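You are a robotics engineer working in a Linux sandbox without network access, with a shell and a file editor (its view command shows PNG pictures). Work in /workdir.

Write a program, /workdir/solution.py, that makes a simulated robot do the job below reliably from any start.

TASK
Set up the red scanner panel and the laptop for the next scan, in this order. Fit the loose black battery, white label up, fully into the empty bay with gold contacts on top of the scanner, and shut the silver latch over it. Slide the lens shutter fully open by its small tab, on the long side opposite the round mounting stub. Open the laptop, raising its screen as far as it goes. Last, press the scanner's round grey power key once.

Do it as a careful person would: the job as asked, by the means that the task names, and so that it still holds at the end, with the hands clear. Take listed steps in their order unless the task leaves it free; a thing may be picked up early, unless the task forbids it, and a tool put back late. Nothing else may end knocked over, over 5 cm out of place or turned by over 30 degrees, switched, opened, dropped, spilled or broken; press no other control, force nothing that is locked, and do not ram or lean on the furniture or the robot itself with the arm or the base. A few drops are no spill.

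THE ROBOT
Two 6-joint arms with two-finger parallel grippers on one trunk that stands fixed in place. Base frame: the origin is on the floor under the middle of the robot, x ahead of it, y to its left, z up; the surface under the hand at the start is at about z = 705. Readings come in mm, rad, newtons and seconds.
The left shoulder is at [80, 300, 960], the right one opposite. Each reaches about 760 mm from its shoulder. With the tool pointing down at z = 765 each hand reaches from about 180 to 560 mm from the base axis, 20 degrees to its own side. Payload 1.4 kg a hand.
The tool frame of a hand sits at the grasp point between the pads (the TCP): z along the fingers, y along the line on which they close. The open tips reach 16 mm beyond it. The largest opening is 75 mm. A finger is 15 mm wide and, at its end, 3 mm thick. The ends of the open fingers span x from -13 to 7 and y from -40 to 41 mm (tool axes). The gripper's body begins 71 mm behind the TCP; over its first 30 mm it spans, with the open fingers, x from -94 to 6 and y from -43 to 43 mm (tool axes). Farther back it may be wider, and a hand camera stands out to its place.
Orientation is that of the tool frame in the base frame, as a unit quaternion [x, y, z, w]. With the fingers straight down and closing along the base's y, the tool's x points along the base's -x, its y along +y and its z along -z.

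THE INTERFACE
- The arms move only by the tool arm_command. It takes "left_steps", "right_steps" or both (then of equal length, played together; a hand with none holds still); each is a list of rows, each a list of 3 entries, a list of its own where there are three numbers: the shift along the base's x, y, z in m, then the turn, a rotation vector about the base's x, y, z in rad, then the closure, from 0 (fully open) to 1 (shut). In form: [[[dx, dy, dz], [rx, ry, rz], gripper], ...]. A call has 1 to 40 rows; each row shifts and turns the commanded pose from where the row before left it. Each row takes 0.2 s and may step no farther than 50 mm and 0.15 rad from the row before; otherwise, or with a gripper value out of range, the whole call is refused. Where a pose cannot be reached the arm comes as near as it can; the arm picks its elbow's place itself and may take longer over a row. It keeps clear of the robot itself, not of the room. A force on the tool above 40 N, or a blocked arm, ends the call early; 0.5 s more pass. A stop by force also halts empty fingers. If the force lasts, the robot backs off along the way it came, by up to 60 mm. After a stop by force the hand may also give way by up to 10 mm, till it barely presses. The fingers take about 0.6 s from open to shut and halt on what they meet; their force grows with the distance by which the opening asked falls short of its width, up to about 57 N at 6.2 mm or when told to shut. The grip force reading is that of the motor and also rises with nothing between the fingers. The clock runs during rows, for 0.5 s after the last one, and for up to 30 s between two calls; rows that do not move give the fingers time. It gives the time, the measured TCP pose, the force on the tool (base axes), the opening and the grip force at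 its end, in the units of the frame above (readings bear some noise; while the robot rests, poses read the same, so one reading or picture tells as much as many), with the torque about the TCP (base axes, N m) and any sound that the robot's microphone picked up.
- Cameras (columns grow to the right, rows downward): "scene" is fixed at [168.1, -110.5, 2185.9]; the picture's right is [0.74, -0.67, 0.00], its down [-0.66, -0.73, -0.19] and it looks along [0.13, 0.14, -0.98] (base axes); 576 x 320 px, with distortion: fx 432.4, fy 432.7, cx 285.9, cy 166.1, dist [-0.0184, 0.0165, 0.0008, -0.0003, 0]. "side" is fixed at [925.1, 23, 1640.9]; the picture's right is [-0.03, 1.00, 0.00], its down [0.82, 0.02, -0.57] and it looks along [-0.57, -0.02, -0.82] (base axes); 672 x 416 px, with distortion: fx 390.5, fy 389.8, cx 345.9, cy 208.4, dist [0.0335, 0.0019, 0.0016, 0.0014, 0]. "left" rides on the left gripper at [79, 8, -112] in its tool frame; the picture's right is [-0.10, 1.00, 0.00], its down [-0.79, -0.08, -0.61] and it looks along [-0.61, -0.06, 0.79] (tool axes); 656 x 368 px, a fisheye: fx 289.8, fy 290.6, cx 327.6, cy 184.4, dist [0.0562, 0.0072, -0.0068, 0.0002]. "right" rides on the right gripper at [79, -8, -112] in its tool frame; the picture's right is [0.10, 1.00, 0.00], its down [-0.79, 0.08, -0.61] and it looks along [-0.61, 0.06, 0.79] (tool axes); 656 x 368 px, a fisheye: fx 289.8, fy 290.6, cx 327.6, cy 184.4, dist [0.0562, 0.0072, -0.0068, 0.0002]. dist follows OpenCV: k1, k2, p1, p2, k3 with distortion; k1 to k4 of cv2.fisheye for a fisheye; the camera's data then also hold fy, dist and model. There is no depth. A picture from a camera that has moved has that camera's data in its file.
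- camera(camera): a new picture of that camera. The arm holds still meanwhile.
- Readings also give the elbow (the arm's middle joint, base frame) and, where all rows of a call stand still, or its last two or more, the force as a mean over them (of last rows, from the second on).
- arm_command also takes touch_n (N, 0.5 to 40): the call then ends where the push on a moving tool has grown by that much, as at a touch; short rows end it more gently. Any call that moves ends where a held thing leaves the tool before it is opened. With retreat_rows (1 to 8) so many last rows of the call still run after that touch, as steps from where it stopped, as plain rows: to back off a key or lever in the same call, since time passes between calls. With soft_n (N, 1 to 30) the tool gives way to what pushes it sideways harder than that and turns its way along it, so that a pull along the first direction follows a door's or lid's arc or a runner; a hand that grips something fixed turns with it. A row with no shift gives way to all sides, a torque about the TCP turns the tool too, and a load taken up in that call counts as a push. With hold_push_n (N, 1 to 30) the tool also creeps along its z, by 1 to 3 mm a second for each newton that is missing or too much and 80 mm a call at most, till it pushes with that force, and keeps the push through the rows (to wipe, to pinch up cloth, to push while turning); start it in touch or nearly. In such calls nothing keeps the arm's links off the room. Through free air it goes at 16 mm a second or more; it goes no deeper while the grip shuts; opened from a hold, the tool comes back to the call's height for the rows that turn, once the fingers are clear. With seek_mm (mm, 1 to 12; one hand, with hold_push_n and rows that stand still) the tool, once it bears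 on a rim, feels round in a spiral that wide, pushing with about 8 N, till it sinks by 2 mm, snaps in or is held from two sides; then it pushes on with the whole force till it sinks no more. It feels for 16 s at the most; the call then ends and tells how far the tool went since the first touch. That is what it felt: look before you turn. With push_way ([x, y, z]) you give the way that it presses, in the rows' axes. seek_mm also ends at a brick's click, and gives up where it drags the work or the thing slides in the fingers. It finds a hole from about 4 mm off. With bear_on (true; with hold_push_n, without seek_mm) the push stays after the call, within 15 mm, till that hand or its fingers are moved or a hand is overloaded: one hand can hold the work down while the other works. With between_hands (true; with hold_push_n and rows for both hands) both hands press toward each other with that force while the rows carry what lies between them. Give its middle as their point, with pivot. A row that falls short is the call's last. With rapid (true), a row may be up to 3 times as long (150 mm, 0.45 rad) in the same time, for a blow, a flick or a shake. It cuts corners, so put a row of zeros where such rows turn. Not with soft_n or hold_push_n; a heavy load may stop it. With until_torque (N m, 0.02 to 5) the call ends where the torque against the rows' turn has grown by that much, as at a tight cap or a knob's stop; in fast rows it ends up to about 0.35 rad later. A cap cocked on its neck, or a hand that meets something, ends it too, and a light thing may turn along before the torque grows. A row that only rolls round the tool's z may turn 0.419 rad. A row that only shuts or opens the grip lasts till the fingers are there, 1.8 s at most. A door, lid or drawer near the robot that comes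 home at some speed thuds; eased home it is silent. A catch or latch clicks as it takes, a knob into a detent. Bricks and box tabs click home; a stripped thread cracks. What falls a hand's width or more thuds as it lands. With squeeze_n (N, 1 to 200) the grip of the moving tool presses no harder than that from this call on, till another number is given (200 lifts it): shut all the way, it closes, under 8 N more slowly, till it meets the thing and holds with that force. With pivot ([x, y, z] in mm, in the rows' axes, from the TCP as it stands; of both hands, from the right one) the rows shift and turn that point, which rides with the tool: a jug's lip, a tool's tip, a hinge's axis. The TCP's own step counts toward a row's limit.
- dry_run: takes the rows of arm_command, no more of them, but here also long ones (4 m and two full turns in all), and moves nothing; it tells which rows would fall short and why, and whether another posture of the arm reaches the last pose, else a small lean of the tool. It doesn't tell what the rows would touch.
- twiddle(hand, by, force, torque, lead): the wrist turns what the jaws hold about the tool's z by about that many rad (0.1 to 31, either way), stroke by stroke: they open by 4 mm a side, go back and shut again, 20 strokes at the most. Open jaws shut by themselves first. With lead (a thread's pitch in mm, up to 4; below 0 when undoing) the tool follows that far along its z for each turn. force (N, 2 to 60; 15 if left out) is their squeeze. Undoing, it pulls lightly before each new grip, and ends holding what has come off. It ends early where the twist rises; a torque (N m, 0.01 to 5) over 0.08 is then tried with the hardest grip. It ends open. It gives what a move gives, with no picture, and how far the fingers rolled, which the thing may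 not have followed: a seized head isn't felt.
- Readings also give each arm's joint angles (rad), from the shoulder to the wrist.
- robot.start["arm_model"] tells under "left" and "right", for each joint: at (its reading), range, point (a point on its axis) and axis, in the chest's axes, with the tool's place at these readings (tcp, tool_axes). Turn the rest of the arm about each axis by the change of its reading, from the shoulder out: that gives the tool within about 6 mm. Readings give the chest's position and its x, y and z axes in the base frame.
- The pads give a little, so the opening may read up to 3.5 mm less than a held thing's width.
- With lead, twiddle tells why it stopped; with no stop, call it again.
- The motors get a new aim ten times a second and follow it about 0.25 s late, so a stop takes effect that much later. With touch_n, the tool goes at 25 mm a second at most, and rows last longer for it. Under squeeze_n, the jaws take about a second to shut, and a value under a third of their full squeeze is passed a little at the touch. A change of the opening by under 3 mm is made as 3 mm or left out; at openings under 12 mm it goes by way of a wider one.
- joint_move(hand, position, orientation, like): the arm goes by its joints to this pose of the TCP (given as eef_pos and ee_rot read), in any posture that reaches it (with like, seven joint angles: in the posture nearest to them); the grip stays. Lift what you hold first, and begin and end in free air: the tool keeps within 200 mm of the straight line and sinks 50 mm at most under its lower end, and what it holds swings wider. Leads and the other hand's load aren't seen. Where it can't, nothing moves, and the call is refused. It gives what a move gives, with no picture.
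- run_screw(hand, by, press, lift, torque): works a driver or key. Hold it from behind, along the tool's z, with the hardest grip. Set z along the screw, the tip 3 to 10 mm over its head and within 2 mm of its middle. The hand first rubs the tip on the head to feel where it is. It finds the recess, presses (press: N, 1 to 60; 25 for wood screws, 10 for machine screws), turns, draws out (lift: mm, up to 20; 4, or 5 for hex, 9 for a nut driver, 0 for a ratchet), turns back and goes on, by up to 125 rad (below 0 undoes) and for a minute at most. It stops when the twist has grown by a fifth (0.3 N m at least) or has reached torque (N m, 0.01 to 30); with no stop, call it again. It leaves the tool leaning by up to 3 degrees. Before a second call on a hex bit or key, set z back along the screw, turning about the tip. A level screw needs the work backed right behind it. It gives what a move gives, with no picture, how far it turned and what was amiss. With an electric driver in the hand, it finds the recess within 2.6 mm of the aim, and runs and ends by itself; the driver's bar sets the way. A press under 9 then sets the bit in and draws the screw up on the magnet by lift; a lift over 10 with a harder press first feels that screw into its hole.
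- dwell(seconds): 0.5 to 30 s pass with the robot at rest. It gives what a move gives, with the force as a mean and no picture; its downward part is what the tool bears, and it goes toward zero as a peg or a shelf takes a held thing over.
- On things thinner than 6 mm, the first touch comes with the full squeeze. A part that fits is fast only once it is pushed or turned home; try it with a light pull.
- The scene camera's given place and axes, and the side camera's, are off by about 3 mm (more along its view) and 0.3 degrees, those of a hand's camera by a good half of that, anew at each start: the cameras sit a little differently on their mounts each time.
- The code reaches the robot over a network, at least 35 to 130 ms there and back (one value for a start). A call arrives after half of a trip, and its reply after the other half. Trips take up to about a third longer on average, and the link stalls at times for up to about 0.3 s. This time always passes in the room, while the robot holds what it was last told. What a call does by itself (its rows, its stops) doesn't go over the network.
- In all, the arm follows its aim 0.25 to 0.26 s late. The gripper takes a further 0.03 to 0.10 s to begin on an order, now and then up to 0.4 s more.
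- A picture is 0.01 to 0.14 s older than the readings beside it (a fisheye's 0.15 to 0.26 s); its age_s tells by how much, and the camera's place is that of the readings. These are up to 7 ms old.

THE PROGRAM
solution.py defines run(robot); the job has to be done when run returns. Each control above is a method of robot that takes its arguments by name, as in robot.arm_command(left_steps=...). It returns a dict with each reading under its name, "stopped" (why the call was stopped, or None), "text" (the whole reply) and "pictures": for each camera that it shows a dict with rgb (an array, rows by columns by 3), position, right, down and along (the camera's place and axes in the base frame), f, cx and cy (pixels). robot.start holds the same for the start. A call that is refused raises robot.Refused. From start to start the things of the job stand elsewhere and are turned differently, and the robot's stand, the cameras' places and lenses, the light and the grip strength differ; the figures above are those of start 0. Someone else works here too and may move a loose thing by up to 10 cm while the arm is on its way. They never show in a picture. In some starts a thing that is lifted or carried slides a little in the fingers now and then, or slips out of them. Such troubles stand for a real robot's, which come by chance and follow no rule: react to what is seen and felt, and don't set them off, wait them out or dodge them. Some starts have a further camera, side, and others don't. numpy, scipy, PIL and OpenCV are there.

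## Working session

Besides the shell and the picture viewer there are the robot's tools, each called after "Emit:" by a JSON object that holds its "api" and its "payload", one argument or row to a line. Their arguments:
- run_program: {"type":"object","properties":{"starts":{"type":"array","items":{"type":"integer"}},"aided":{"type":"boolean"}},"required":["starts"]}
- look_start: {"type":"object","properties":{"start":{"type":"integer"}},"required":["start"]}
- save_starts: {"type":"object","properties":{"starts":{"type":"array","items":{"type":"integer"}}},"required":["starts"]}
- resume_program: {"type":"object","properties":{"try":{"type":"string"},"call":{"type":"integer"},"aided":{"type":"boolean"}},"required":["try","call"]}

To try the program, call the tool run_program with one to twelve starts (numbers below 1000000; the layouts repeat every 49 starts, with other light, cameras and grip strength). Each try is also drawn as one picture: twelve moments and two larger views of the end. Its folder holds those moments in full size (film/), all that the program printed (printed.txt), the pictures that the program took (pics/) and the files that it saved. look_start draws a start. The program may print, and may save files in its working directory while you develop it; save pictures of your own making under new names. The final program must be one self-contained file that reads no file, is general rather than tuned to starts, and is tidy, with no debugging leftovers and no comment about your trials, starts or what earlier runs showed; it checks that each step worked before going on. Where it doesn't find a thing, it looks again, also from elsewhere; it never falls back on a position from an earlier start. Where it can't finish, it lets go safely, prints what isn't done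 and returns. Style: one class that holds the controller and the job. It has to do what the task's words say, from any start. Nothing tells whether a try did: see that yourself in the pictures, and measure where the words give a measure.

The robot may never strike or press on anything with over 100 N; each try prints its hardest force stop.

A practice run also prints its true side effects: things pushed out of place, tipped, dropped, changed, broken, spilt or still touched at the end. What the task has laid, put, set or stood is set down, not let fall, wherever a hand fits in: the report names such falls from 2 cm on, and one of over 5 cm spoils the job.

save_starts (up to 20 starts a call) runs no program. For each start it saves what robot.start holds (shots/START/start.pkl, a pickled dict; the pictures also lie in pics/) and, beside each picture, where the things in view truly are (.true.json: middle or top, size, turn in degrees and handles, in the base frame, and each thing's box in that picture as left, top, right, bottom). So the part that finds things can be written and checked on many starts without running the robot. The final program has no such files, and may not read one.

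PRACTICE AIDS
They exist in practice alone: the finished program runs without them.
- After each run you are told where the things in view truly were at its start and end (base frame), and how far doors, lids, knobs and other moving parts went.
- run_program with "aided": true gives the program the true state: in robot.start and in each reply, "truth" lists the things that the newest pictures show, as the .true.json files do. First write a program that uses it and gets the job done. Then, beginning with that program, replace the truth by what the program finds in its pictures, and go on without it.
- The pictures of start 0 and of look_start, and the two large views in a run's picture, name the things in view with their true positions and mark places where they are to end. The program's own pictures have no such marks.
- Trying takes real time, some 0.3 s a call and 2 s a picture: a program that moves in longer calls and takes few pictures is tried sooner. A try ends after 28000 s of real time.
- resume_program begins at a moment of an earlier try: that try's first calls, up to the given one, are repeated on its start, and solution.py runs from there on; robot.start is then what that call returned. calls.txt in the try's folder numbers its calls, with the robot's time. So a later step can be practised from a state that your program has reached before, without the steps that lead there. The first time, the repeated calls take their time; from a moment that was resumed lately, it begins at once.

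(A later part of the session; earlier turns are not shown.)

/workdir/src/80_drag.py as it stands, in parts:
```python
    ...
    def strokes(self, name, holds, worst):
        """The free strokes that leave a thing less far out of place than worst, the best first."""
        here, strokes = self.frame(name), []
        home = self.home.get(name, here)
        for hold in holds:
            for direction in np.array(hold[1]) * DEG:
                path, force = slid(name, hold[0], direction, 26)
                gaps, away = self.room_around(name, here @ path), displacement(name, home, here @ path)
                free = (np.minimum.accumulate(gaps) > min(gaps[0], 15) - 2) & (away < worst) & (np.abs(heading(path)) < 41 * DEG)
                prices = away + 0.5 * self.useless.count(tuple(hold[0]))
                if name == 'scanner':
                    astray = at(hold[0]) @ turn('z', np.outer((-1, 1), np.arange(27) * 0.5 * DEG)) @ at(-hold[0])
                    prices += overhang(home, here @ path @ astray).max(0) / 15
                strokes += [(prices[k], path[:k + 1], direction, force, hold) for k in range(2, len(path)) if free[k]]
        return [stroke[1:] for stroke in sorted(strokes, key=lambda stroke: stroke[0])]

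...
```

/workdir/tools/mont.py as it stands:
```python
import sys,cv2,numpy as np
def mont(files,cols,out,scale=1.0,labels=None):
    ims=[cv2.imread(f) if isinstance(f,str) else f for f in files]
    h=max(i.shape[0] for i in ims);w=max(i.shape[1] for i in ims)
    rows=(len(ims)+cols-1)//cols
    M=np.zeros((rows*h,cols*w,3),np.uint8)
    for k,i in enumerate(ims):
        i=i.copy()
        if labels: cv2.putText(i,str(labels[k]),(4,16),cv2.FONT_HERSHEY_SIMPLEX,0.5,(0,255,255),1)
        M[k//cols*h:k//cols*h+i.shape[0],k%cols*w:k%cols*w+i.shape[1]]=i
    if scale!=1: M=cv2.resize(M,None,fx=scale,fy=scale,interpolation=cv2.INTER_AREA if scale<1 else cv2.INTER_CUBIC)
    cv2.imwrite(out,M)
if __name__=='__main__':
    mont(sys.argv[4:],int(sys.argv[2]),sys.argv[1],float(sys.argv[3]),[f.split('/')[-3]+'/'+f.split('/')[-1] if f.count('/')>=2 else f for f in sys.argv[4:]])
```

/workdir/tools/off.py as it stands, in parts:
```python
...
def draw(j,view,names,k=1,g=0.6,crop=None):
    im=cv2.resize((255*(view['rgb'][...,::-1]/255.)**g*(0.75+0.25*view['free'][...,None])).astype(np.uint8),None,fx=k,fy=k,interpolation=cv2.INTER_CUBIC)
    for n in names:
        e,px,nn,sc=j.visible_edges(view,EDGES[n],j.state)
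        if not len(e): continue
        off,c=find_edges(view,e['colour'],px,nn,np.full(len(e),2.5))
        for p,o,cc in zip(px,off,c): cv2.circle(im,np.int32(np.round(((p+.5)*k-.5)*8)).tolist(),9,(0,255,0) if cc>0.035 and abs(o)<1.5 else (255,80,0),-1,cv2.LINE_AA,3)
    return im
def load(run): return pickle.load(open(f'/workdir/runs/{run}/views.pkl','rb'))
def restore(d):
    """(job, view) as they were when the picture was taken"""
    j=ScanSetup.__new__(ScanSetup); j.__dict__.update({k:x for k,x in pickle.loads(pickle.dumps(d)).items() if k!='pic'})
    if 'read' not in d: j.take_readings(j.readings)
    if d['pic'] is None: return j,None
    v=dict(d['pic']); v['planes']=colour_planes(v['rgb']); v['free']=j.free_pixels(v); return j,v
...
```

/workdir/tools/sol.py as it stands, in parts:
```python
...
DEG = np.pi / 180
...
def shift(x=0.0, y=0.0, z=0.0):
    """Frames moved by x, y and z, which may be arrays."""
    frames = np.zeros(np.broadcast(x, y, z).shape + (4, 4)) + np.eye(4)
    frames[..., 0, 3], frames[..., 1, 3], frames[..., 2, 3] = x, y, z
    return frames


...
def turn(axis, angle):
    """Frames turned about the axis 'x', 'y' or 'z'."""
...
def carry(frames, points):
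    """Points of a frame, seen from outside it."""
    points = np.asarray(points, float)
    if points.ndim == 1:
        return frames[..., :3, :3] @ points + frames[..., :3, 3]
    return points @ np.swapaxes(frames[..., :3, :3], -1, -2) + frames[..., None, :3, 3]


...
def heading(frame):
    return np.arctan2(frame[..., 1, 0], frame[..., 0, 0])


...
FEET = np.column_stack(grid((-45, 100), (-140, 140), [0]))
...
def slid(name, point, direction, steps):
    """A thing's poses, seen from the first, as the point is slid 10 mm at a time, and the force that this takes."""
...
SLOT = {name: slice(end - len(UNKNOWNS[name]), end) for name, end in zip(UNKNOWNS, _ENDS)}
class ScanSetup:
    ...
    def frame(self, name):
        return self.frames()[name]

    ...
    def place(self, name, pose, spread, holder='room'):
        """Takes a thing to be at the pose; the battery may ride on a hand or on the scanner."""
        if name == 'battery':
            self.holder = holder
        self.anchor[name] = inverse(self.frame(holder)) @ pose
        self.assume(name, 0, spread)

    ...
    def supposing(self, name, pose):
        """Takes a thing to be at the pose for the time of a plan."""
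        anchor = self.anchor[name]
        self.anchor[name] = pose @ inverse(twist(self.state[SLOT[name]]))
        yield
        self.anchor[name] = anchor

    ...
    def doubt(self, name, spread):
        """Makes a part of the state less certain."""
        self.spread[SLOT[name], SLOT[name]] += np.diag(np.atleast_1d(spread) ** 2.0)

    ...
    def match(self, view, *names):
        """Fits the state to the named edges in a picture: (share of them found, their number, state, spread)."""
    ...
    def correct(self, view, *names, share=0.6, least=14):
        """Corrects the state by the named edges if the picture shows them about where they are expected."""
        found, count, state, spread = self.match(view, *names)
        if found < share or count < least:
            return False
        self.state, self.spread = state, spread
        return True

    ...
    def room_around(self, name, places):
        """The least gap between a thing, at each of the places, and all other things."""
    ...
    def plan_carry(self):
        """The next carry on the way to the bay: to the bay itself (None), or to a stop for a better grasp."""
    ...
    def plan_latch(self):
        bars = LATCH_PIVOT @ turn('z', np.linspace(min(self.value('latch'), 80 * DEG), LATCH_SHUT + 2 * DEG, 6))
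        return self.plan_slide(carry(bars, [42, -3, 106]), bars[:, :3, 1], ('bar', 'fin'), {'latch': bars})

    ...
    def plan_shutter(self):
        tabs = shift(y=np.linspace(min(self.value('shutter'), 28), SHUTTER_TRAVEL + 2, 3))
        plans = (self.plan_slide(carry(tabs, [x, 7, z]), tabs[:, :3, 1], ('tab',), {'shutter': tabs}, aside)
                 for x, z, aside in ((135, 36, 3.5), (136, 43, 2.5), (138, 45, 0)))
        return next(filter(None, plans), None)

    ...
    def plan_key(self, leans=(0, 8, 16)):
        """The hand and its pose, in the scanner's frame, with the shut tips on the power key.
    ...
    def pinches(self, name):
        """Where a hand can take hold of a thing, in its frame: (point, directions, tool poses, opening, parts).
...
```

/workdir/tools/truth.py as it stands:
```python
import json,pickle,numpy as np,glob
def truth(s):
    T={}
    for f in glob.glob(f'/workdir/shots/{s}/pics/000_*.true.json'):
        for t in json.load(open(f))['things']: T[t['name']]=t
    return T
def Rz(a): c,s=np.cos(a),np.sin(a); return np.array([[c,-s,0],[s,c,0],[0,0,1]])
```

View /workdir/v/a.png

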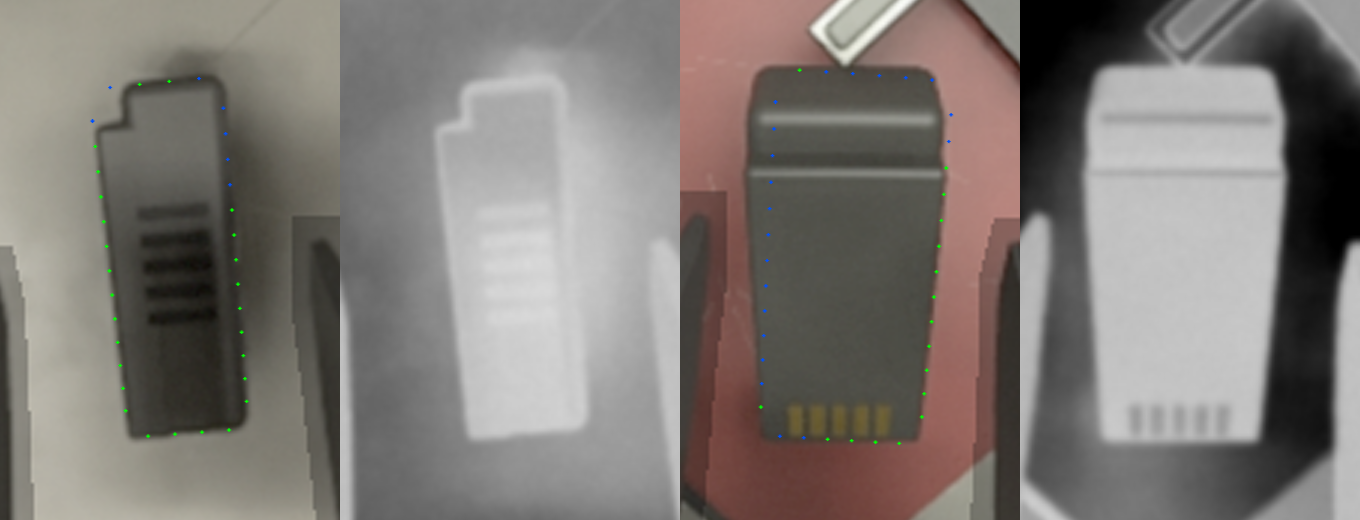

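```bash
cd /workdir && tools/py <<'EOF'
from off import *
V=load('065_start426')
i=max(k for k,d in enumerate(V) if d['readings']['t']<53.5); j,v=restore(V[i]); print(i,V[i]['readings']['t'],j.holder,j.face)
j.place('battery', j.frame('scanner')@shift(68,-33,71)@turn('z',-45*DEG), [2,2,1,.01,.01,.04],'scanner'); j.face='label'
here=j.frame('scanner'); print(here[:2,3],heading(here)/DEG, carry(here,FEET)[:,:2].round().tolist())
print('now', bool(j.plan_key()), bool(j.plan_shutter()), bool(j.plan_carry()), bool(j.plan_latch()))
tab=j.pinches('scanner')[1]
for d in (-20,-30,-40,-50,-60):
    path,f=slid('scanner',tab[0],d*DEG,16); out=''
    for k in (4,6,8,10,12,14):
        end=here@path[k]
        with j.supposing('scanner',end): r=''.join(c if p() else '-' for c,p in zip('kscl',(j.plan_key,j.plan_shutter,j.plan_carry,j.plan_latch)))
        out+=' | %d %s %s'%(k,r,np.sort(carry(end,FEET)[:,1])[:2].round().astype(int).tolist())
    print(d,out)
EOF
grep -l "start_*\(34\|83\|132\|181\|230\|279\|328\|377\)/" /dev/null; ls -d runs/*_start{34,83,132,181,230,279,328,377} 2>/dev/null; for r in $(ls -d runs/*_start{34,83,132,181,230,279,328,377} 2>/dev/null); do echo $r; grep -E '^drag|Not done|All is' $r/printed.txt | cut -c1-170 | head -8; done
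```

```text
13 45.3 right label
[ 615.76810902 -133.55830328] -134.8329623226487 [[548.0, -3.0], [747.0, -200.0], [446.0, -106.0], [645.0, -303.0]]
now True True False True
-20  | 4 ks-l [-321, -229] | 6 ks-l [-327, -242] | 8 ks-l [-333, -254] | 10 ks-l [-337, -264] | 12 kscl [-339, -274] | 14 kscl [-340, -282]
-30  | 4 ks-l [-314, -226] | 6 ks-l [-317, -236] | 8 ks-l [-319, -246] | 10 ks-l [-318, -253] | 12 ks-l [-316, -260] | 14 ks-l [-312, -265]
-40  | 4 ks-l [-309, -222] | 6 ks-l [-309, -230] | 8 ks-l [-307, -238] | 10 ks-l [-303, -243] | 12 ks-l [-298, -247] | 14 ks-l [-290, -250]
-50  | 4 ks-l [-304, -218] | 6 ks-l [-302, -225] | 8 ks-l [-297, -230] | 10 ks-l [-291, -234] | 12 ks-l [-283, -236] | 14 ks-l [-273, -237]
-60  | 4 ks-l [-300, -215] | 6 ks-l [-296, -220] | 8 ks-l [-290, -224] | 10 ks-l [-282, -226] | 12 ks-l [-272, -227] | 14 ks-l [-260, -227]
runs/021_start34
runs/026_start34
runs/028_start132
runs/038_start132
runs/046_start34
runs/047_start34
runs/049_start328
runs/052_start328
runs/021_start34
drag scanner left hold [ -77.8 -144.8   51.3 -107.3   82.3    7.3] load [ 7.6 -3.1  0. ] to [32.5 -4.7  0.   0.   0.  27.5] t13
dragged [19.4  5.2  0.8 -0.1 -0.3  9.6]; from home [19.4  5.2  0.8 -0.1 -0.3  9.6] t64
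drag scanner left hold [ -79.  -142.3   51.3  -91.2   99.5   -2.4] load [ 7.6 -3.1  0. ] to [20.4 -4.8  0.   0.   0.  17.5] t64
dragged [22.8 11.8  0.2 -0.4 -0.1  7.8]; from home [40.8 20.7  1.  -0.7 -0.2 17.4] t103
drag scanner right hold [ 138.3  135.7   51.8   56.3 -120.7  -76.9] load [-7.3  2.9  0. ] to [-13.1   3.7   0.    0.    0.   12.2] t103
dragged [-18.2  -3.    0.2  -0.1   0.1   7.4]; from home [23.3 12.9  1.3 -0.7 -0.1 24.9] t138
drag scanner left hold [ -81.9 -138.9   51.3 -114.3   80.1  -33.2] load [ 7.6 -3.1  0. ] to [14.5 -4.1  0.   0.   0.  12.5] t142
dragged [16.2  6.3  0.1 -0.2 -0.   6.2]; from home [36.3 26.5  0.4 -0.5 -0.3 30.7] t171
runs/026_start34
drag scanner right hold [141.6  11.   50.3 163.1  -0.  -76.1] load [11.7 -6.7  5.4] to [ 94.2 -96.9   0.    0.    0.  -31.6] t45
dragged [102.5 -83.7   1.1   0.2  -0.2 -35.6]; from home [102.5 -83.7   1.1   0.2  -0.2 -35.6] t126
drag scanner right hold [ 135.7   77.1   55.3  100.2 -119.4  -71.6] load [-11.    2.7   0. ] to [-109.3  -17.8    0.     0.     0.    46.5] t396
dragged [-52.8 -19.7  -0.4   0.3  -0.1  20.2]; from home [ 49.4 -66.    0.6   0.5  -0.2 -15.5] t446
drag scanner right hold [138.1 -20.   51.8  75.  -89.3 -25.4] load [-14.6   3.6   0. ] to [-77.6  19.5   0.    0.    0.   -0.2] t446
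dragged [-44.7  16.1   0.1  -0.   -0.1  13. ]; from home [ 11.3 -38.4   0.4   0.2  -0.   -2.5] t472
drag scanner right hold [  82.3 -176.    46.8 -112.   -30.    19.1] load [-3.6 14.5  0. ] to [-10.1  38.4   0.    0.    0.    1.5] t472
dragged [-9.  38.3  0.1 -0.2 -0.1  2.4]; from home [ 4.4 -0.1  0.4  0.   0.4 -0.3] t503
runs/028_start132
drag scanner right hold [141.6  11.   50.3 163.1  -0.  -76.1] load [  6.  -10.3   4.8] to [  12.  -134.3    0.     0.     0.   -49.8] t45
dragged [ 1.890e+01 -1.318e+02  7.000e-01 -1.000e-01 -3.000e-01 -4.960e+01]; from home [ 1.890e+01 -1.318e+02  7.000e-01 -1.000e-01 -3.000e-01 -4.960e+01] t128
drag scanner right hold [136.6  85.   55.3 -97.5 -97.5  45.5] load [-11.    2.7   0. ] to [-78.5  -3.1   0.    0.    0.   32.6] t341
dragged [-84.9  -1.   -0.5  -0.1  -0.1  27.7]; from home [-36.3 -68.1   0.7   0.1   0.1 -21.8] t382
drag scanner left hold [  77.1 -174.3   50.3 -129.6  -11.3    5.3] load [ 3.  11.8  0. ] to [ 2.2 72.2  0.   0.   0.  24.4] t382
dragged [ 7.5 74.4  0.7 -0.1 -0.5 19.9]; from home [-1.5 -1.7  1.2 -0.  -0.4 -1.8] t438
All is done.
runs/038_start132
runs/046_start34
runs/047_start34
drag scanner right hold [141.6  11.   50.3 163.1  -0.  -76.1] load [11.7 -6.7  5.4] to [ 94.2 -96.9   0.    0.    0.  -31.6] t48
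dragged [101.5 -83.3   0.4   0.1   0.2 -35.5]; from home [101.5 -83.3   0.4   0.1   0.2 -35.5] t106
runs/049_start328
drag scanner right hold [141.6  11.   50.3 163.1  -0.  -76.1] load [11.7 -6.7  5.4] to [ 94.2 -96.9   0.    0.    0.  -31.6] t47
dragged [110.4 -77.1  -2.   -0.4   0.4 -39. ]; from home [110.4 -77.1  -2.   -0.4   0.4 -39. ] t104
drag scanner right hold [ 82.3 176.   46.8 112.  -30.  -19.1] load [ -3.6 -14.5   0. ] to [-15.6 -57.5   0.    0.    0.   -2.3] t320
dragged [-19.7 -15.9  -0.5   0.2  -0.1  -8.2]; from home [ 82.8 -72.7  -1.6  -0.6  -0.1 -44.8] t360
drag scanner right hold [ 32.3 176.   46.8 112.  -30.  -19.1] load [ -3.5 -13.9   0. ] to [ -7.1 -35.6   0.    0.    0.    5.4] t360
dragged [ 0.2 -0.1 -0.   0.1 -0.1  0.1]; from home [ 82.8 -72.8  -1.6  -0.6  -0.2 -44.8] t394
drag scanner right hold [-12.7 175.   46.8 118.7  -0.  -37.8] load [ -3.  -12.1   0. ] to [ -5.1 -33.9   0.    0.    0.   10.9] t394
dragged [ 0.   0.1  0.1  0.1 -0.1  0.1]; from home [ 82.7 -72.6  -1.5  -0.5  -0.2 -44.7] t427
runs/052_start328
drag scanner right hold [ 82.3 176.   46.8 112.  -30.  -19.1] load [ -3.6 -14.5   0. ] to [-15.6 -57.5   0.    0.    0.   -2.3] t320
dragged [-19.9 -15.6  -0.8   0.2  -0.   -8.1]; from home [ 83.2 -72.9  -1.6  -0.6  -0.2 -44.8] t363
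drag scanner right hold [ 32.3 176.   46.8 112.  -30.  -19.1] load [ -3.5 -13.9   0. ] to [ -8.4 -44.6   0.    0.    0.    6.8] t363
dragged [ 0.  -0.4  0.1  0.1 -0.1  0.1]; from home [ 83.  -72.9  -1.5  -0.6  -0.2 -44.7] t399
drag scanner right hold [-12.7 175.   46.8 118.7  -0.  -37.8] load [ -3.  -12.1   0. ] to [ -5.1 -33.9   0.    0.    0.   10.9] t399
dragged [-0.1  0.2  0.1  0.1 -0.2  0.1]; from home [ 82.9 -72.5  -1.3  -0.5  -0.3 -44.7] t434
drag scanner right hold [ 82.3 176.   46.8 112.  -30.  -19.1] load [ -3.6 -14.5   0. ] to [-12.8 -48.    0.    0.    0.   -1.9] t434
dragged [-0.1 -0.3 -0.3  0.2  0.  -0. ]; from home [ 82.6 -72.6  -1.7  -0.6  -0.4 -44.7] t470
```

View /workdir/runs/065_start426/film.png

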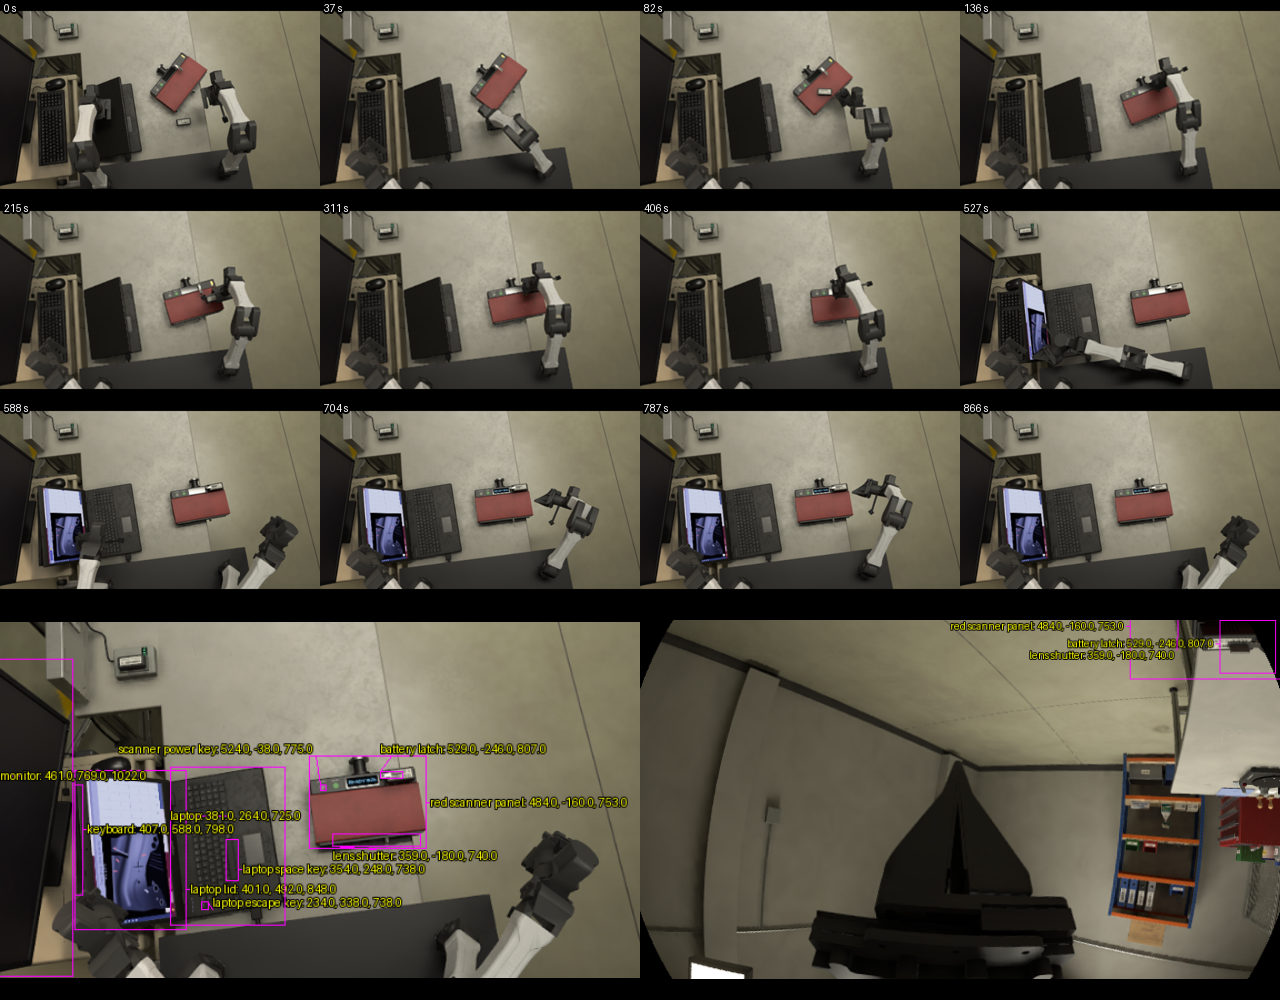

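```bash
cd /workdir && cat tools/allplans; tools/py <<'EOF'
from off import *
V=load('065_start426')
i=max(k for k,d in enumerate(V) if d['readings']['t']<53.5); j,v=restore(V[i])
j.place('battery', j.frame('scanner')@shift(68,-33,71)@turn('z',-45*DEG), [2,2,1,.01,.01,.04],'scanner'); j.face='label'
here=j.frame('scanner')
tab=j.pinches('scanner')[1]
for d in (-30,-40,-50,-60):
    path,f=slid('scanner',tab[0],d*DEG,26); out=''
    for k in (16,18,20,22,24,26):
        end=here@path[k]
        with j.supposing('scanner',end): r=''.join(c if p() else '-' for c,p in zip('kscl',(j.plan_key,j.plan_shutter,j.plan_carry,j.lid_within_reach)))
        out+=' | %d %s %s %.0f° gap %.0f'%(k,r,np.sort(carry(end,FEET)[:,1])[:2].round().astype(int).tolist(),heading(path[k])/DEG, j.room_around('scanner',end[None])[0])
    print(d,out)
EOF
```

```text
#!/bin/bash
cd /workdir; tools/build.sh; cd tools; A=(${@:-$(seq 0 48)}); a=(); b=(); for i in ${!A[@]}; do if ((i%2)); then a+=(${A[i]}); else b+=(${A[i]}); fi; done
export OMP_NUM_THREADS=1 OPENBLAS_NUM_THREADS=1
(timeout 560 python3 plans.py ${a[@]} > /tmp/p0 2>&1 &  timeout 560 python3 plans.py ${b[@]} > /tmp/p1 2>&1; wait); sort -n /tmp/p0 /tmp/p1 | sed 's/\.\([] ]\)/\1/g; s/  */ /g'
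-30  | 16 kscl [-307, -268] -30° gap 105 | 18 kscl [-300, -270] -33° gap 104 | 20 kscl [-291, -271] -37° gap 103 | 22 kscl [-280, -270] -41° gap 100 | 24 kscl [-268, -267] -45° gap 90 | 26 kscl [-263, -255] -48° gap 76
-40  | 16 ks-l [-281, -251] -33° gap 87 | 18 kscl [-270, -250] -37° gap 85 | 20 kscl [-257, -248] -41° gap 81 | 22 kscl [-244, -243] -46° gap 68 | 24 kscl [-239, -227] -50° gap 53 | 26 kscl [-232, -210] -54° gap 39
-50  | 16 ks-l [-262, -236] -35° gap 74 | 18 kscl [-248, -234] -40° gap 71 | 20 kscl [-233, -230] -44° gap 61 | 22 kscl [-225, -217] -48° gap 46 | 24 kscl [-218, -199] -53° gap 32 | 26 kscl [-210, -180] -57° gap 24
-60  | 16 ks-l [-247, -225] -36° gap 63 | 18 ks-l [-232, -221] -41° gap 59 | 20 kscl [-216, -216] -45° gap 47 | 22 kscl [-210, -199] -50° gap 32 | 24 kscl [-203, -180] -54° gap 24 | 26 kscl [-194, -160] -59° gap 24
```

```bash
cd /workdir && cat tools/plans.py | head -40; tools/allplans 8 17 18 27 29 34 36 47 | cut -c1-260; sed -i 's/< 41 \* DEG/< 49 * DEG/' src/80_drag.py; echo; tools/allplans 8 17 18 27 29 34 36 47 | cut -c1-260
```

```text
"""offline: which plans exist per layout, and which drags would be chosen (drags are taken to go as planned)"""
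from off import *
def rel(a,b):
    D=inverse(a)@b; return np.round([*D[:2,3],heading(D)/DEG])
def job(s):
    j=shot(s); F=true_frames(s); j.log=''
    for n in F: j.place(n,F[n],[1]*6)
    for h in SIDE: j.read[h]=PARK.copy()
    def drag(name,hand,point,hover,pose,opening,path,load):
        home=j.home.setdefault(name,j.frame(name)); C=FOOTING[name][0]
        j.place(name,j.frame(name)@path[-1],[1]*6)
        j.log+=' %s%s@%d>%s=%.1f'%(hand[0],np.round(point[:2]),round(np.arctan2(load[1],load[0])/DEG),rel(home@C,j.frame(name)@C),displacement(name,home,j.frame(name)))
        if name=='scanner': j.log+='f%s'%np.sort(-carry(j.frame(name),FEET)[:,1])[2:].round()
    j.drag=drag
    return j
def step(j,tag,f,*a):
    t=time.time(); j.log=''
    try:
        if f(*a) is False and len(a)==1: j.log+=' STUCK'
    except RuntimeError: j.log+=' NONE'
    return ' | %s%s%s'%(tag,j.log,'(%.0fs)'%(time.time()-t) if time.time()-t>4 else '') if j.log else ''
def carried(j,p):
    if not p: return ' NOCARRY'
    hand,g,goal=p
    j.place('battery',j.frame('scanner')@BAY if goal is None else goal,[1]*6,'scanner' if goal is None or goal[2,3]>745 else 'room')
    return ' %s%.0f%s'%(hand[0],np.arcsin(-GRASPS[g][2,0])/DEG,'' if goal is None else '>stop')
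if __name__=='__main__':
  for s in map(int,sys.argv[1:]):
    j=job(s); o='%2d'%s; B=j.bring_within_reach; plans=j.plan_key,j.plan_shutter,j.plan_carry
    need=[bool(p()) for p in plans]
    if not need[2]:
        o+=' far%s'%np.int32(need)+carried(j,j.plan_stow())
        o+=step(j,'bay',B,'scanner',*plans)
    for _ in range(4):
        p=j.plan_carry(); o+=carried(j,p)
        if not p or p[2] is None: break
    j.place('battery',j.frame('scanner')@BAY,[1]*6,'scanner')
    o+=step(j,'latch',B,'scanner',j.plan_latch); j.assume('latch',np.pi/2,0.1)
    o+=step(j,'tab',B,'scanner',j.plan_key,j.plan_shutter); j.assume('shutter',34,0.1)
    o+=step(j,'lid',j.reach_lid); j.assume('lid',LID_STOP,0.1)
 8 r0 | tab r[-105 0]@132>[-33 58 -25]=1.5f[205 319](11s) | back r[-121 0]@-21>[34 7 -8]=0.7f[139 240] r[-105 0]@-156>[10 -1 -3]=0.2f[178 255]
17 far[0 1 0] r-10>stop | bay l[126 11]@-20>[112 -68 -23]=2.6f[147 208](51s) r0 | back r[126 45]@150>[ 34 -12 11]=0.8f[239 261] l[ 123 -136]@166>[ 7 -7 -1]=0.2f[252 260]
18 far[0 1 0] r40>stop | bay r[126 11]@-20>[ 173 -144 -40]=4.4f[172 225](45s) r-10>stop r0 | back r[126 45]@150>[ 98 -57 1]=2.3f[239 286] r[126 45]@135>[ 33 -20 31]=1.2f[183 292] r[ 123 -136]@166>[-12 -26 12]=0.7f[210 283] l[ -20 -160]@90>[-16 0 8]=0.4f[244 30
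27 far[1 0 0] r40>stop | bay r[-105 0]@156>[-133 124 -38]=3.8f[142 205](17s) r40 | back r[-121 0]@-14>[-24 26 -18]=0.9f[252 266] r[ -68 -120]@-14>[ 8 13 1]=0.3f[245 278]
29 far[0 1 0] r-30>stop | bay l[126 11]@-30>[ 67 -57 -20]=1.7f[137 223](132s) r10>stop r40 | tab l[126 11]@20>[229 -37 -5]=4.6f[147 200](31s) | back l[ 123 -136]@166>[157 22 -45]=3.4f[123 250] r[ 25 160]@-104>[ 61 -60 -26]=1.6f[122 218] l[126 45]@150>[ 9 -11 -
34 far[1 1 0] r-10>stop | bay r[126 11]@-40>[ 69 -118 -39]=2.6f[248 263](11s) r0 | back l[ 123 -136]@166>[ 50 -84 -56]=2.2f[251 278] r[-20 160]@-104>[ 20 -99 -45]=1.9f[235 235] r[126 45]@135>[-13 -7 -5]=0.3f[199 292]
36 r-30 | tab r[126 11]@10>[98 20 3]=2.0f[252 290](38s) | back r[ 123 -136]@-166>[ 53 17 -25]=1.3f[200 299] r[-20 160]@-104>[ 31 -18 -12]=0.7f[207 278] r[126 45]@150>[10 -2 -3]=0.2f[248 299]
47 far[0 1 0] r40>stop | bay r[126 11]@-20>[118 -74 -24]=2.7f[171 228](346s) r0>stop r-30 | tab r[126 11]@20>[224 -73 -14]=4.7f[194 227](32s) | back r[126 45]@150>[120 -26 26]=2.6f[214 279] l[ 123 -136]@166>[ 43 -20 -7]=0.9f[257 271] r[126 45]@150>[15 -3 4]=0.
Still running in the background as job /tmp/bash_jobs.1000/91c76685cc65 (pid 22539).
```

```bash
cd /workdir; tail -8 /tmp/bash_jobs.1000/91c76685cc65/stdout; for s in 409 419 421 428 439; do echo "== $s"; grep -E '^drag' runs/065_start$s/printed.txt | sed 's/  */ /g; s/\. / /g' | cut -c1-150; done
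```

```text
 8 r0 | tab r[-105 0]@132>[-33 58 -25]=1.5f[205 319](9s) | back r[-121 0]@-21>[34 7 -8]=0.7f[139 240] r[-105 0]@-156>[10 -1 -3]=0.2f[178 255]
17 far[0 1 0] r-10>stop | bay l[126 11]@-20>[112 -68 -23]=2.6f[147 208](42s) r0 | back r[126 45]@150>[ 34 -12 11]=0.8f[239 261] l[ 123 -136]@166>[ 7 -7 -1]=0.2f[252 260]
18 far[0 1 0] r40>stop | bay r[126 11]@-20>[ 173 -144 -40]=4.4f[172 225](44s) r-10>stop r0 | back r[126 45]@150>[ 80 -48 7]=1.9f[228 290] l[ 123 -136]@180>[ 24 -40 -23]=0.9f[255 267] r[126 45]@150>[ 15 -30 -18]=0.7f[268 269] r[126 45]@150>[-8 -8 -7]=0.3f[267 2
27 far[1 0 0] r40>stop | bay r[-105 0]@156>[-133 124 -38]=3.8f[142 205](18s) r40 | back r[-121 0]@-14>[-24 26 -18]=0.9f[252 266] r[ -68 -120]@-14>[ 8 13 1]=0.3f[245 278]
29 far[0 1 0] r-30>stop | bay l[126 11]@-30>[ 67 -57 -20]=1.7f[137 223](124s) r10>stop r40 | tab l[126 11]@20>[229 -37 -5]=4.6f[147 200](30s) | back l[ 123 -136]@180>[153 5 -52]=3.3f[117 222] r[ 25 160]@-104>[ 41 -71 -32]=1.6f[101 208]
34 far[1 1 0] r-10>stop | bay r[126 11]@-50>[ 40 -132 -46]=2.6f[224 227](11s) r10 | back r[ 123 -136]@166>[ 27 -101 -60]=2.3f[214 252] r[126 45]@150>[-25 21 -13]=0.7f[229 306]
36 r-30 | tab r[126 11]@10>[98 20 3]=2.0f[252 290](49s) | back r[ 123 -136]@-166>[ 53 17 -25]=1.3f[200 299] r[-20 160]@-104>[ 31 -18 -12]=0.7f[207 278] r[126 45]@150>[10 -2 -3]=0.2f[248 299]
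47 far[0 1 0] r40>stop | bay r[126 11]@-20>[118 -74 -24]=2.7f[171 228](381s) r0>stop r-30 | tab r[126 11]@20>[224 -73 -14]=4.7f[194 227](41s) | back r[126 45]@150>[100 -26 33]=2.3f[198 278] l[ 123 -136]@166>[ 7 -24 -7]=0.4f[252 267]
== 409
drag scanner left hold [142.4 11 48 155.9 -0 -90 ] load [13.2 -4.8 5.6] to [105.5 -62.5 0 0 0 -21.3] t48
dragged [101.3 -57.8 0.7 0.2 -0.2 -21.5]; from home [101.3 -57.8 0.7 0.2 -0.2 -21.5] t135
drag scanner right hold [142.4 47 48 155.9 -0 -90 ] load [-10.4 6 0 ] to [-73.1 21.6 0 0 0 27 ] t356
dragged [-66 18.4 -0.4 0.1 0.2 27.1]; from home [ 47.1 -13.8 -0.2 -0.3 -0.2 5.3] t406
drag scanner left hold [ 138.3 -136 48.8 87.3 -87.3 -55.6] load [-10 0 0.] to [-26.5 3.3 0 0 0 -14 ] t406
dragged [-31.8 1.8 0.4 0.1 -0.1 -11.1]; from home [ 15.2 -15 0.3 -0.2 -0.2 -5.8] t447
== 419
drag scanner right hold [-105 0 36 0 130 -0.] load [-12.6 5.6 5.5] to [-129.3 116.3 0 0 0 -36 ] t46
dragged [-125.6 104.5 -0 0.3 -0 -37 ]; from home [-125.6 104.5 -0 0.3 -0 -37 ] t106
drag scanner right hold [-83.2 -70 46.8 -75 89.3 -25.4] load [11.9 -3 0 ] to [117.6 12.1 0 0 0 39.7] t381
dragged [94.8 24.6 1.2 0.1 -0.3 30.9]; from home [-37.5 67.6 0.5 0.7 -0.1 -6.2] t438
drag scanner left hold [-22.1 174.3 50.3 -13.9 158.8 -74.1] load [ 0 -14.1 0 ] to [ 4.2 -52.6 0 0 0 9.1] t438
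dragged [ 6.7 -53.6 0.6 0.3 0.3 5.2]; from home [-37 13.6 0.4 1 0.1 -1 ] t478
drag scanner left hold [-136.3 9.3 44.8 106.5 49.7 31.6] load [14 -3.5 0 ] to [36.2 -7.4 0 0 0 5 ] t478
dragged [19.8 1.2 0.3 0.3 0.1 3.5]; from home [-17.4 14.2 0.8 1.2 0.4 2.7] t506
== 421
drag scanner left hold [142.4 11 48 155.9 -0 -90 ] load [11.7 -6.7 5.4] to [ 62 -50.8 0 0 0 -18.6] t43
dragged [ 61.9 -43.2 0.2 0.1 -0.3 -19.8]; from home [ 61.9 -43.2 0.2 0.1 -0.3 -19.8] t113
drag scanner right hold [ 139.1 12.5 53.9 -0 -150 -0 ] load [13.9 5 5.9] to [153.6 80.4 0 0 0 15.3] t235
dragged [136.1 75.8 0.4 -0.2 -0.4 7.1]; from home [215.7 -17.2 0.9 -0 -0.4 -12.8] t317
drag scanner right hold [142.4 45 48 155.9 -0 -90 ] load [-10.5 6 0 ] to [-67.6 21.6 0 0 0 24.6] t436
dragged [-60.2 21 -0.9 0.2 -0 24 ]; from home [160.3 17.3 -0.2 0 -0.8 11.1] t484
drag scanner right hold [ 137.5 -126.7 48.8 -92.2 -109.9 90 ] load [-9 -2.2 0 ] to [-63.2 6 0 0 0 -38.8] t484
dragged [-80.9 9.3 0.2 -0.3 0.2 -30.3]; from home [ 79 10.9 -1.1 -0 -0.4 -19.1] t529
drag scanner right hold [ 77.5 176 46.8 114.7 -10 -6.4] load [ -3.6 -14.5 0 ] to [-15.6 -57.5 0 0 0 -2.3] t529
dragged [-16.2 -50.9 0.4 0.4 0.4 -3.7]; from home [ 47.4 -31.4 -1.3 0.6 -0 -22.8] t564
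drag scanner right hold [142.4 45.5 48 155.9 -0 -90 ] load [-10.5 6 0 ] to [-35.6 15.3 0 0 0 13.5] t564
dragged [-30.4 12.4 0.2 -0.3 -0.2 13 ]; from home [24.2 -8.2 -0.9 0.2 -0.2 -9.9] t599
== 428
drag scanner right hold [142.4 11 48 155.9 -0 -90 ] load [14.7 2.6 6 ] to [107.5 21.7 0 0 0 2.8] t88
dragged [93.5 24.1 -0.6 -0.2 -0.4 -4.6]; from home [93.5 24.1 -0.6 -0.2 -0.4 -4.6] t164
drag scanner right hold [ 139.2 -131 48.8 -73.3 -104.6 66.7] load [-9 -2.2 0 ] to [-30.2 -2.6 0 0 0 -18.2] t295
dragged [-36 16.7 0.4 -0.7 0.1 -14.1]; from home [ 60.8 41.9 -1.5 -1.1 -0.5 -18.6] t327
drag scanner right hold [ 27.5 176 46.8 114.7 -10 -6.4] load [ -3.5 -13.9 0 ] to [-10.2 -62.7 0 0 0 9.5] t327
dragged [ -9.3 -43.8 0.3 0.2 0.1 3.6]; from home [ 38.6 3.1 -1.2 -0.9 -0.5 -15 ] t366
drag scanner right hold [ 27.5 176 46.8 114.7 -10 -6.4] load [ -3.5 -13.9 0 ] to [ -5.7 -26.7 0 0 0 4.1] t366
dragged [-0.2 -0.2 0.3 0.1 -0 0 ]; from home [ 38.6 3.2 -1.3 -0.9 -0.4 -15 ] t398
drag scanner right hold [-17.5 176 46.8 114.7 -10 -6.4] load [ -3 -12.1 0 ] to [ -3.8 -20.2 0 0 0 6.5] t398
dragged [-0.4 -0.1 0.1 -0 -0 -0 ]; from home [ 38.5 3.2 -1.4 -0.8 -0.4 -15 ] t430
drag scanner right hold [ 77.5 176 46.8 114.7 -10 -6.4] load [ -3.6 -14.5 0 ] to [ -7.5 -28.8 0 0 0 -1.1] t430
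dragged [-30.4 -13.6 0.5 -0.2 0.1 -11.3]; from home [ 5.7 -1.8 -1.4 -0.9 -0.2 -26.4] t464
drag scanner right hold [ 141.8 45.5 50.3 -0 -130 -0 ] load [ 0 11.6 4.6] to [-0.5 11.9 0 0 0 4.6] t464
dragged [-3.8 12.1 0.4 -0.2 -0.5 3.5]; from home [ 8.2 10.4 -1.3 -1.3 -0.6 -22.8] t491
drag scanner right hold [-17.5 176 46.8 114.7 -10 -6.4] load [ -3 -12.1 0 ] to [ -5.1 -33.9 0 0 0 10.9] t491
dragged [ -2.4 -23.9 0.3 0.1 -0.1 5.8]; from home [ -3.1 -10.5 -0.7 -1 -0.6 -17 ] t528
== 439
drag scanner right hold [142.4 11 48 155.9 -0 -90 ] load [13.2 -4.8 5.6] to [118.4 -74.5 0 0 0 -24.3] t46
dragged [113.7 -61.2 0.5 -0 -0.2 -25.8]; from home [113.7 -61.2 0.5 -0 -0.2 -25.8] t119
drag scanner right hold [142.4 12.5 48 155.9 -0 -90 ] load [13.9 5 5.9] to [104.9 49.1 0 0 0 10.2] t254
dragged [96.6 28.6 -0.2 -0.5 -0.4 6.1]; from home [213.1 -76.7 1.8 -0.2 -0.1 -19.4] t336
drag scanner right hold [142.4 46 48 155.9 -0 -90 ] load [-10.4 6 0 ] to [-112.2 19.4 0 0 0 40.4] t470
dragged [-105.3 19.2 -0.6 0 -0 39.9]; from home [120.3 -23.9 0.5 -0.4 -0.3 21 ] t519
drag scanner left hold [ 138.3 -136 48.8 87.3 -87.3 -55.6] load [-10 0 0.] to [-69.9 25.2 0 0 0 -39.7] t519
dragged [-89.5 16.4 -0.6 0.3 -0.2 -33.1]; from home [ 30.6 -40 -0.4 -0 -0.5 -12.1] t572
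drag scanner right hold [142.4 47.5 48 155.9 -0 -90 ] load [-8 8 0.] to [-32.1 24 0 0 0 16.3] t572
dragged [-29.3 24.1 0 -0.3 0.2 14.1]; from home [ 7.1 -10.2 -0.6 -0.3 -0.3 2 ] t606
```

```bash
cd /workdir && cat exp/e19.py | cut -c1-200; ls -d runs/*/ | wc -l; grep -l "^pick \(end\|flank\|back\)" runs/*/printed.txt; tools/py <<'EOF'
from off import *
V=load('066_start431')
ims=[]
for i,n,ds in ((22,'back',([1,0,1,0,.02,0],[6,2,6,0.02,.05,0.02])),(29,'back',([2,2,0,0,0,0.03],[2,2,4,0.12,0.02,0.03])),(48,'back',([2,2,0,0,0,0.03],[2,2,4,0.12,0.02,0.03]))):
  for d in ds:
    j,v=restore(V[i]); j.correct(v,'scanner'); j.doubt('battery',d)
    sh,c,st,sp=j.match(v,n); print(i,round(sh,2),c,np.round((st[SLOT['battery']]-j.state[SLOT['battery']])*[1,1,1,57,57,57],1)); j.state=st
  ims.append(draw(j,v,[n])[:,130:530])
cv2.imwrite('/workdir/v/a.png',np.hstack(ims))
EOF
```

```text
def run(robot): guarded(robot, job)
def job(j):
    j.survey(); real = j.find_battery
    def once():
        real(); j.face = 'back'; j.find_battery = real
    j.find_battery = once
    print('RESULT', j.attempt(j.fit_battery))
    for h in SIDE: j.park(h)
    j.look('scene')
209
runs/048_start0/printed.txt
runs/048_start14/printed.txt
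runs/048_start17/printed.txt
runs/048_start20/printed.txt
runs/066_start431/printed.txt
22 0.27 7 [ 0.8 -0.  -0.  -0.   0.5 -0.1]
22 0.77 20 [ 2.6 -0.9 10.3  0.  -0.4 -0.6]
29 0.47 18 [ 0.  -0.2  0.1  0.  -0.   0.4]
29 0.63 29 [ 0.6 -1.3  3.4 -0.9 -0.   0.6]
48 0.59 27 [-0.1 -0.7  0.1  0.  -0.   0.3]
48 0.61 28 [ 1.  -0.7  1.9  0.6 -0.   1.2]
```

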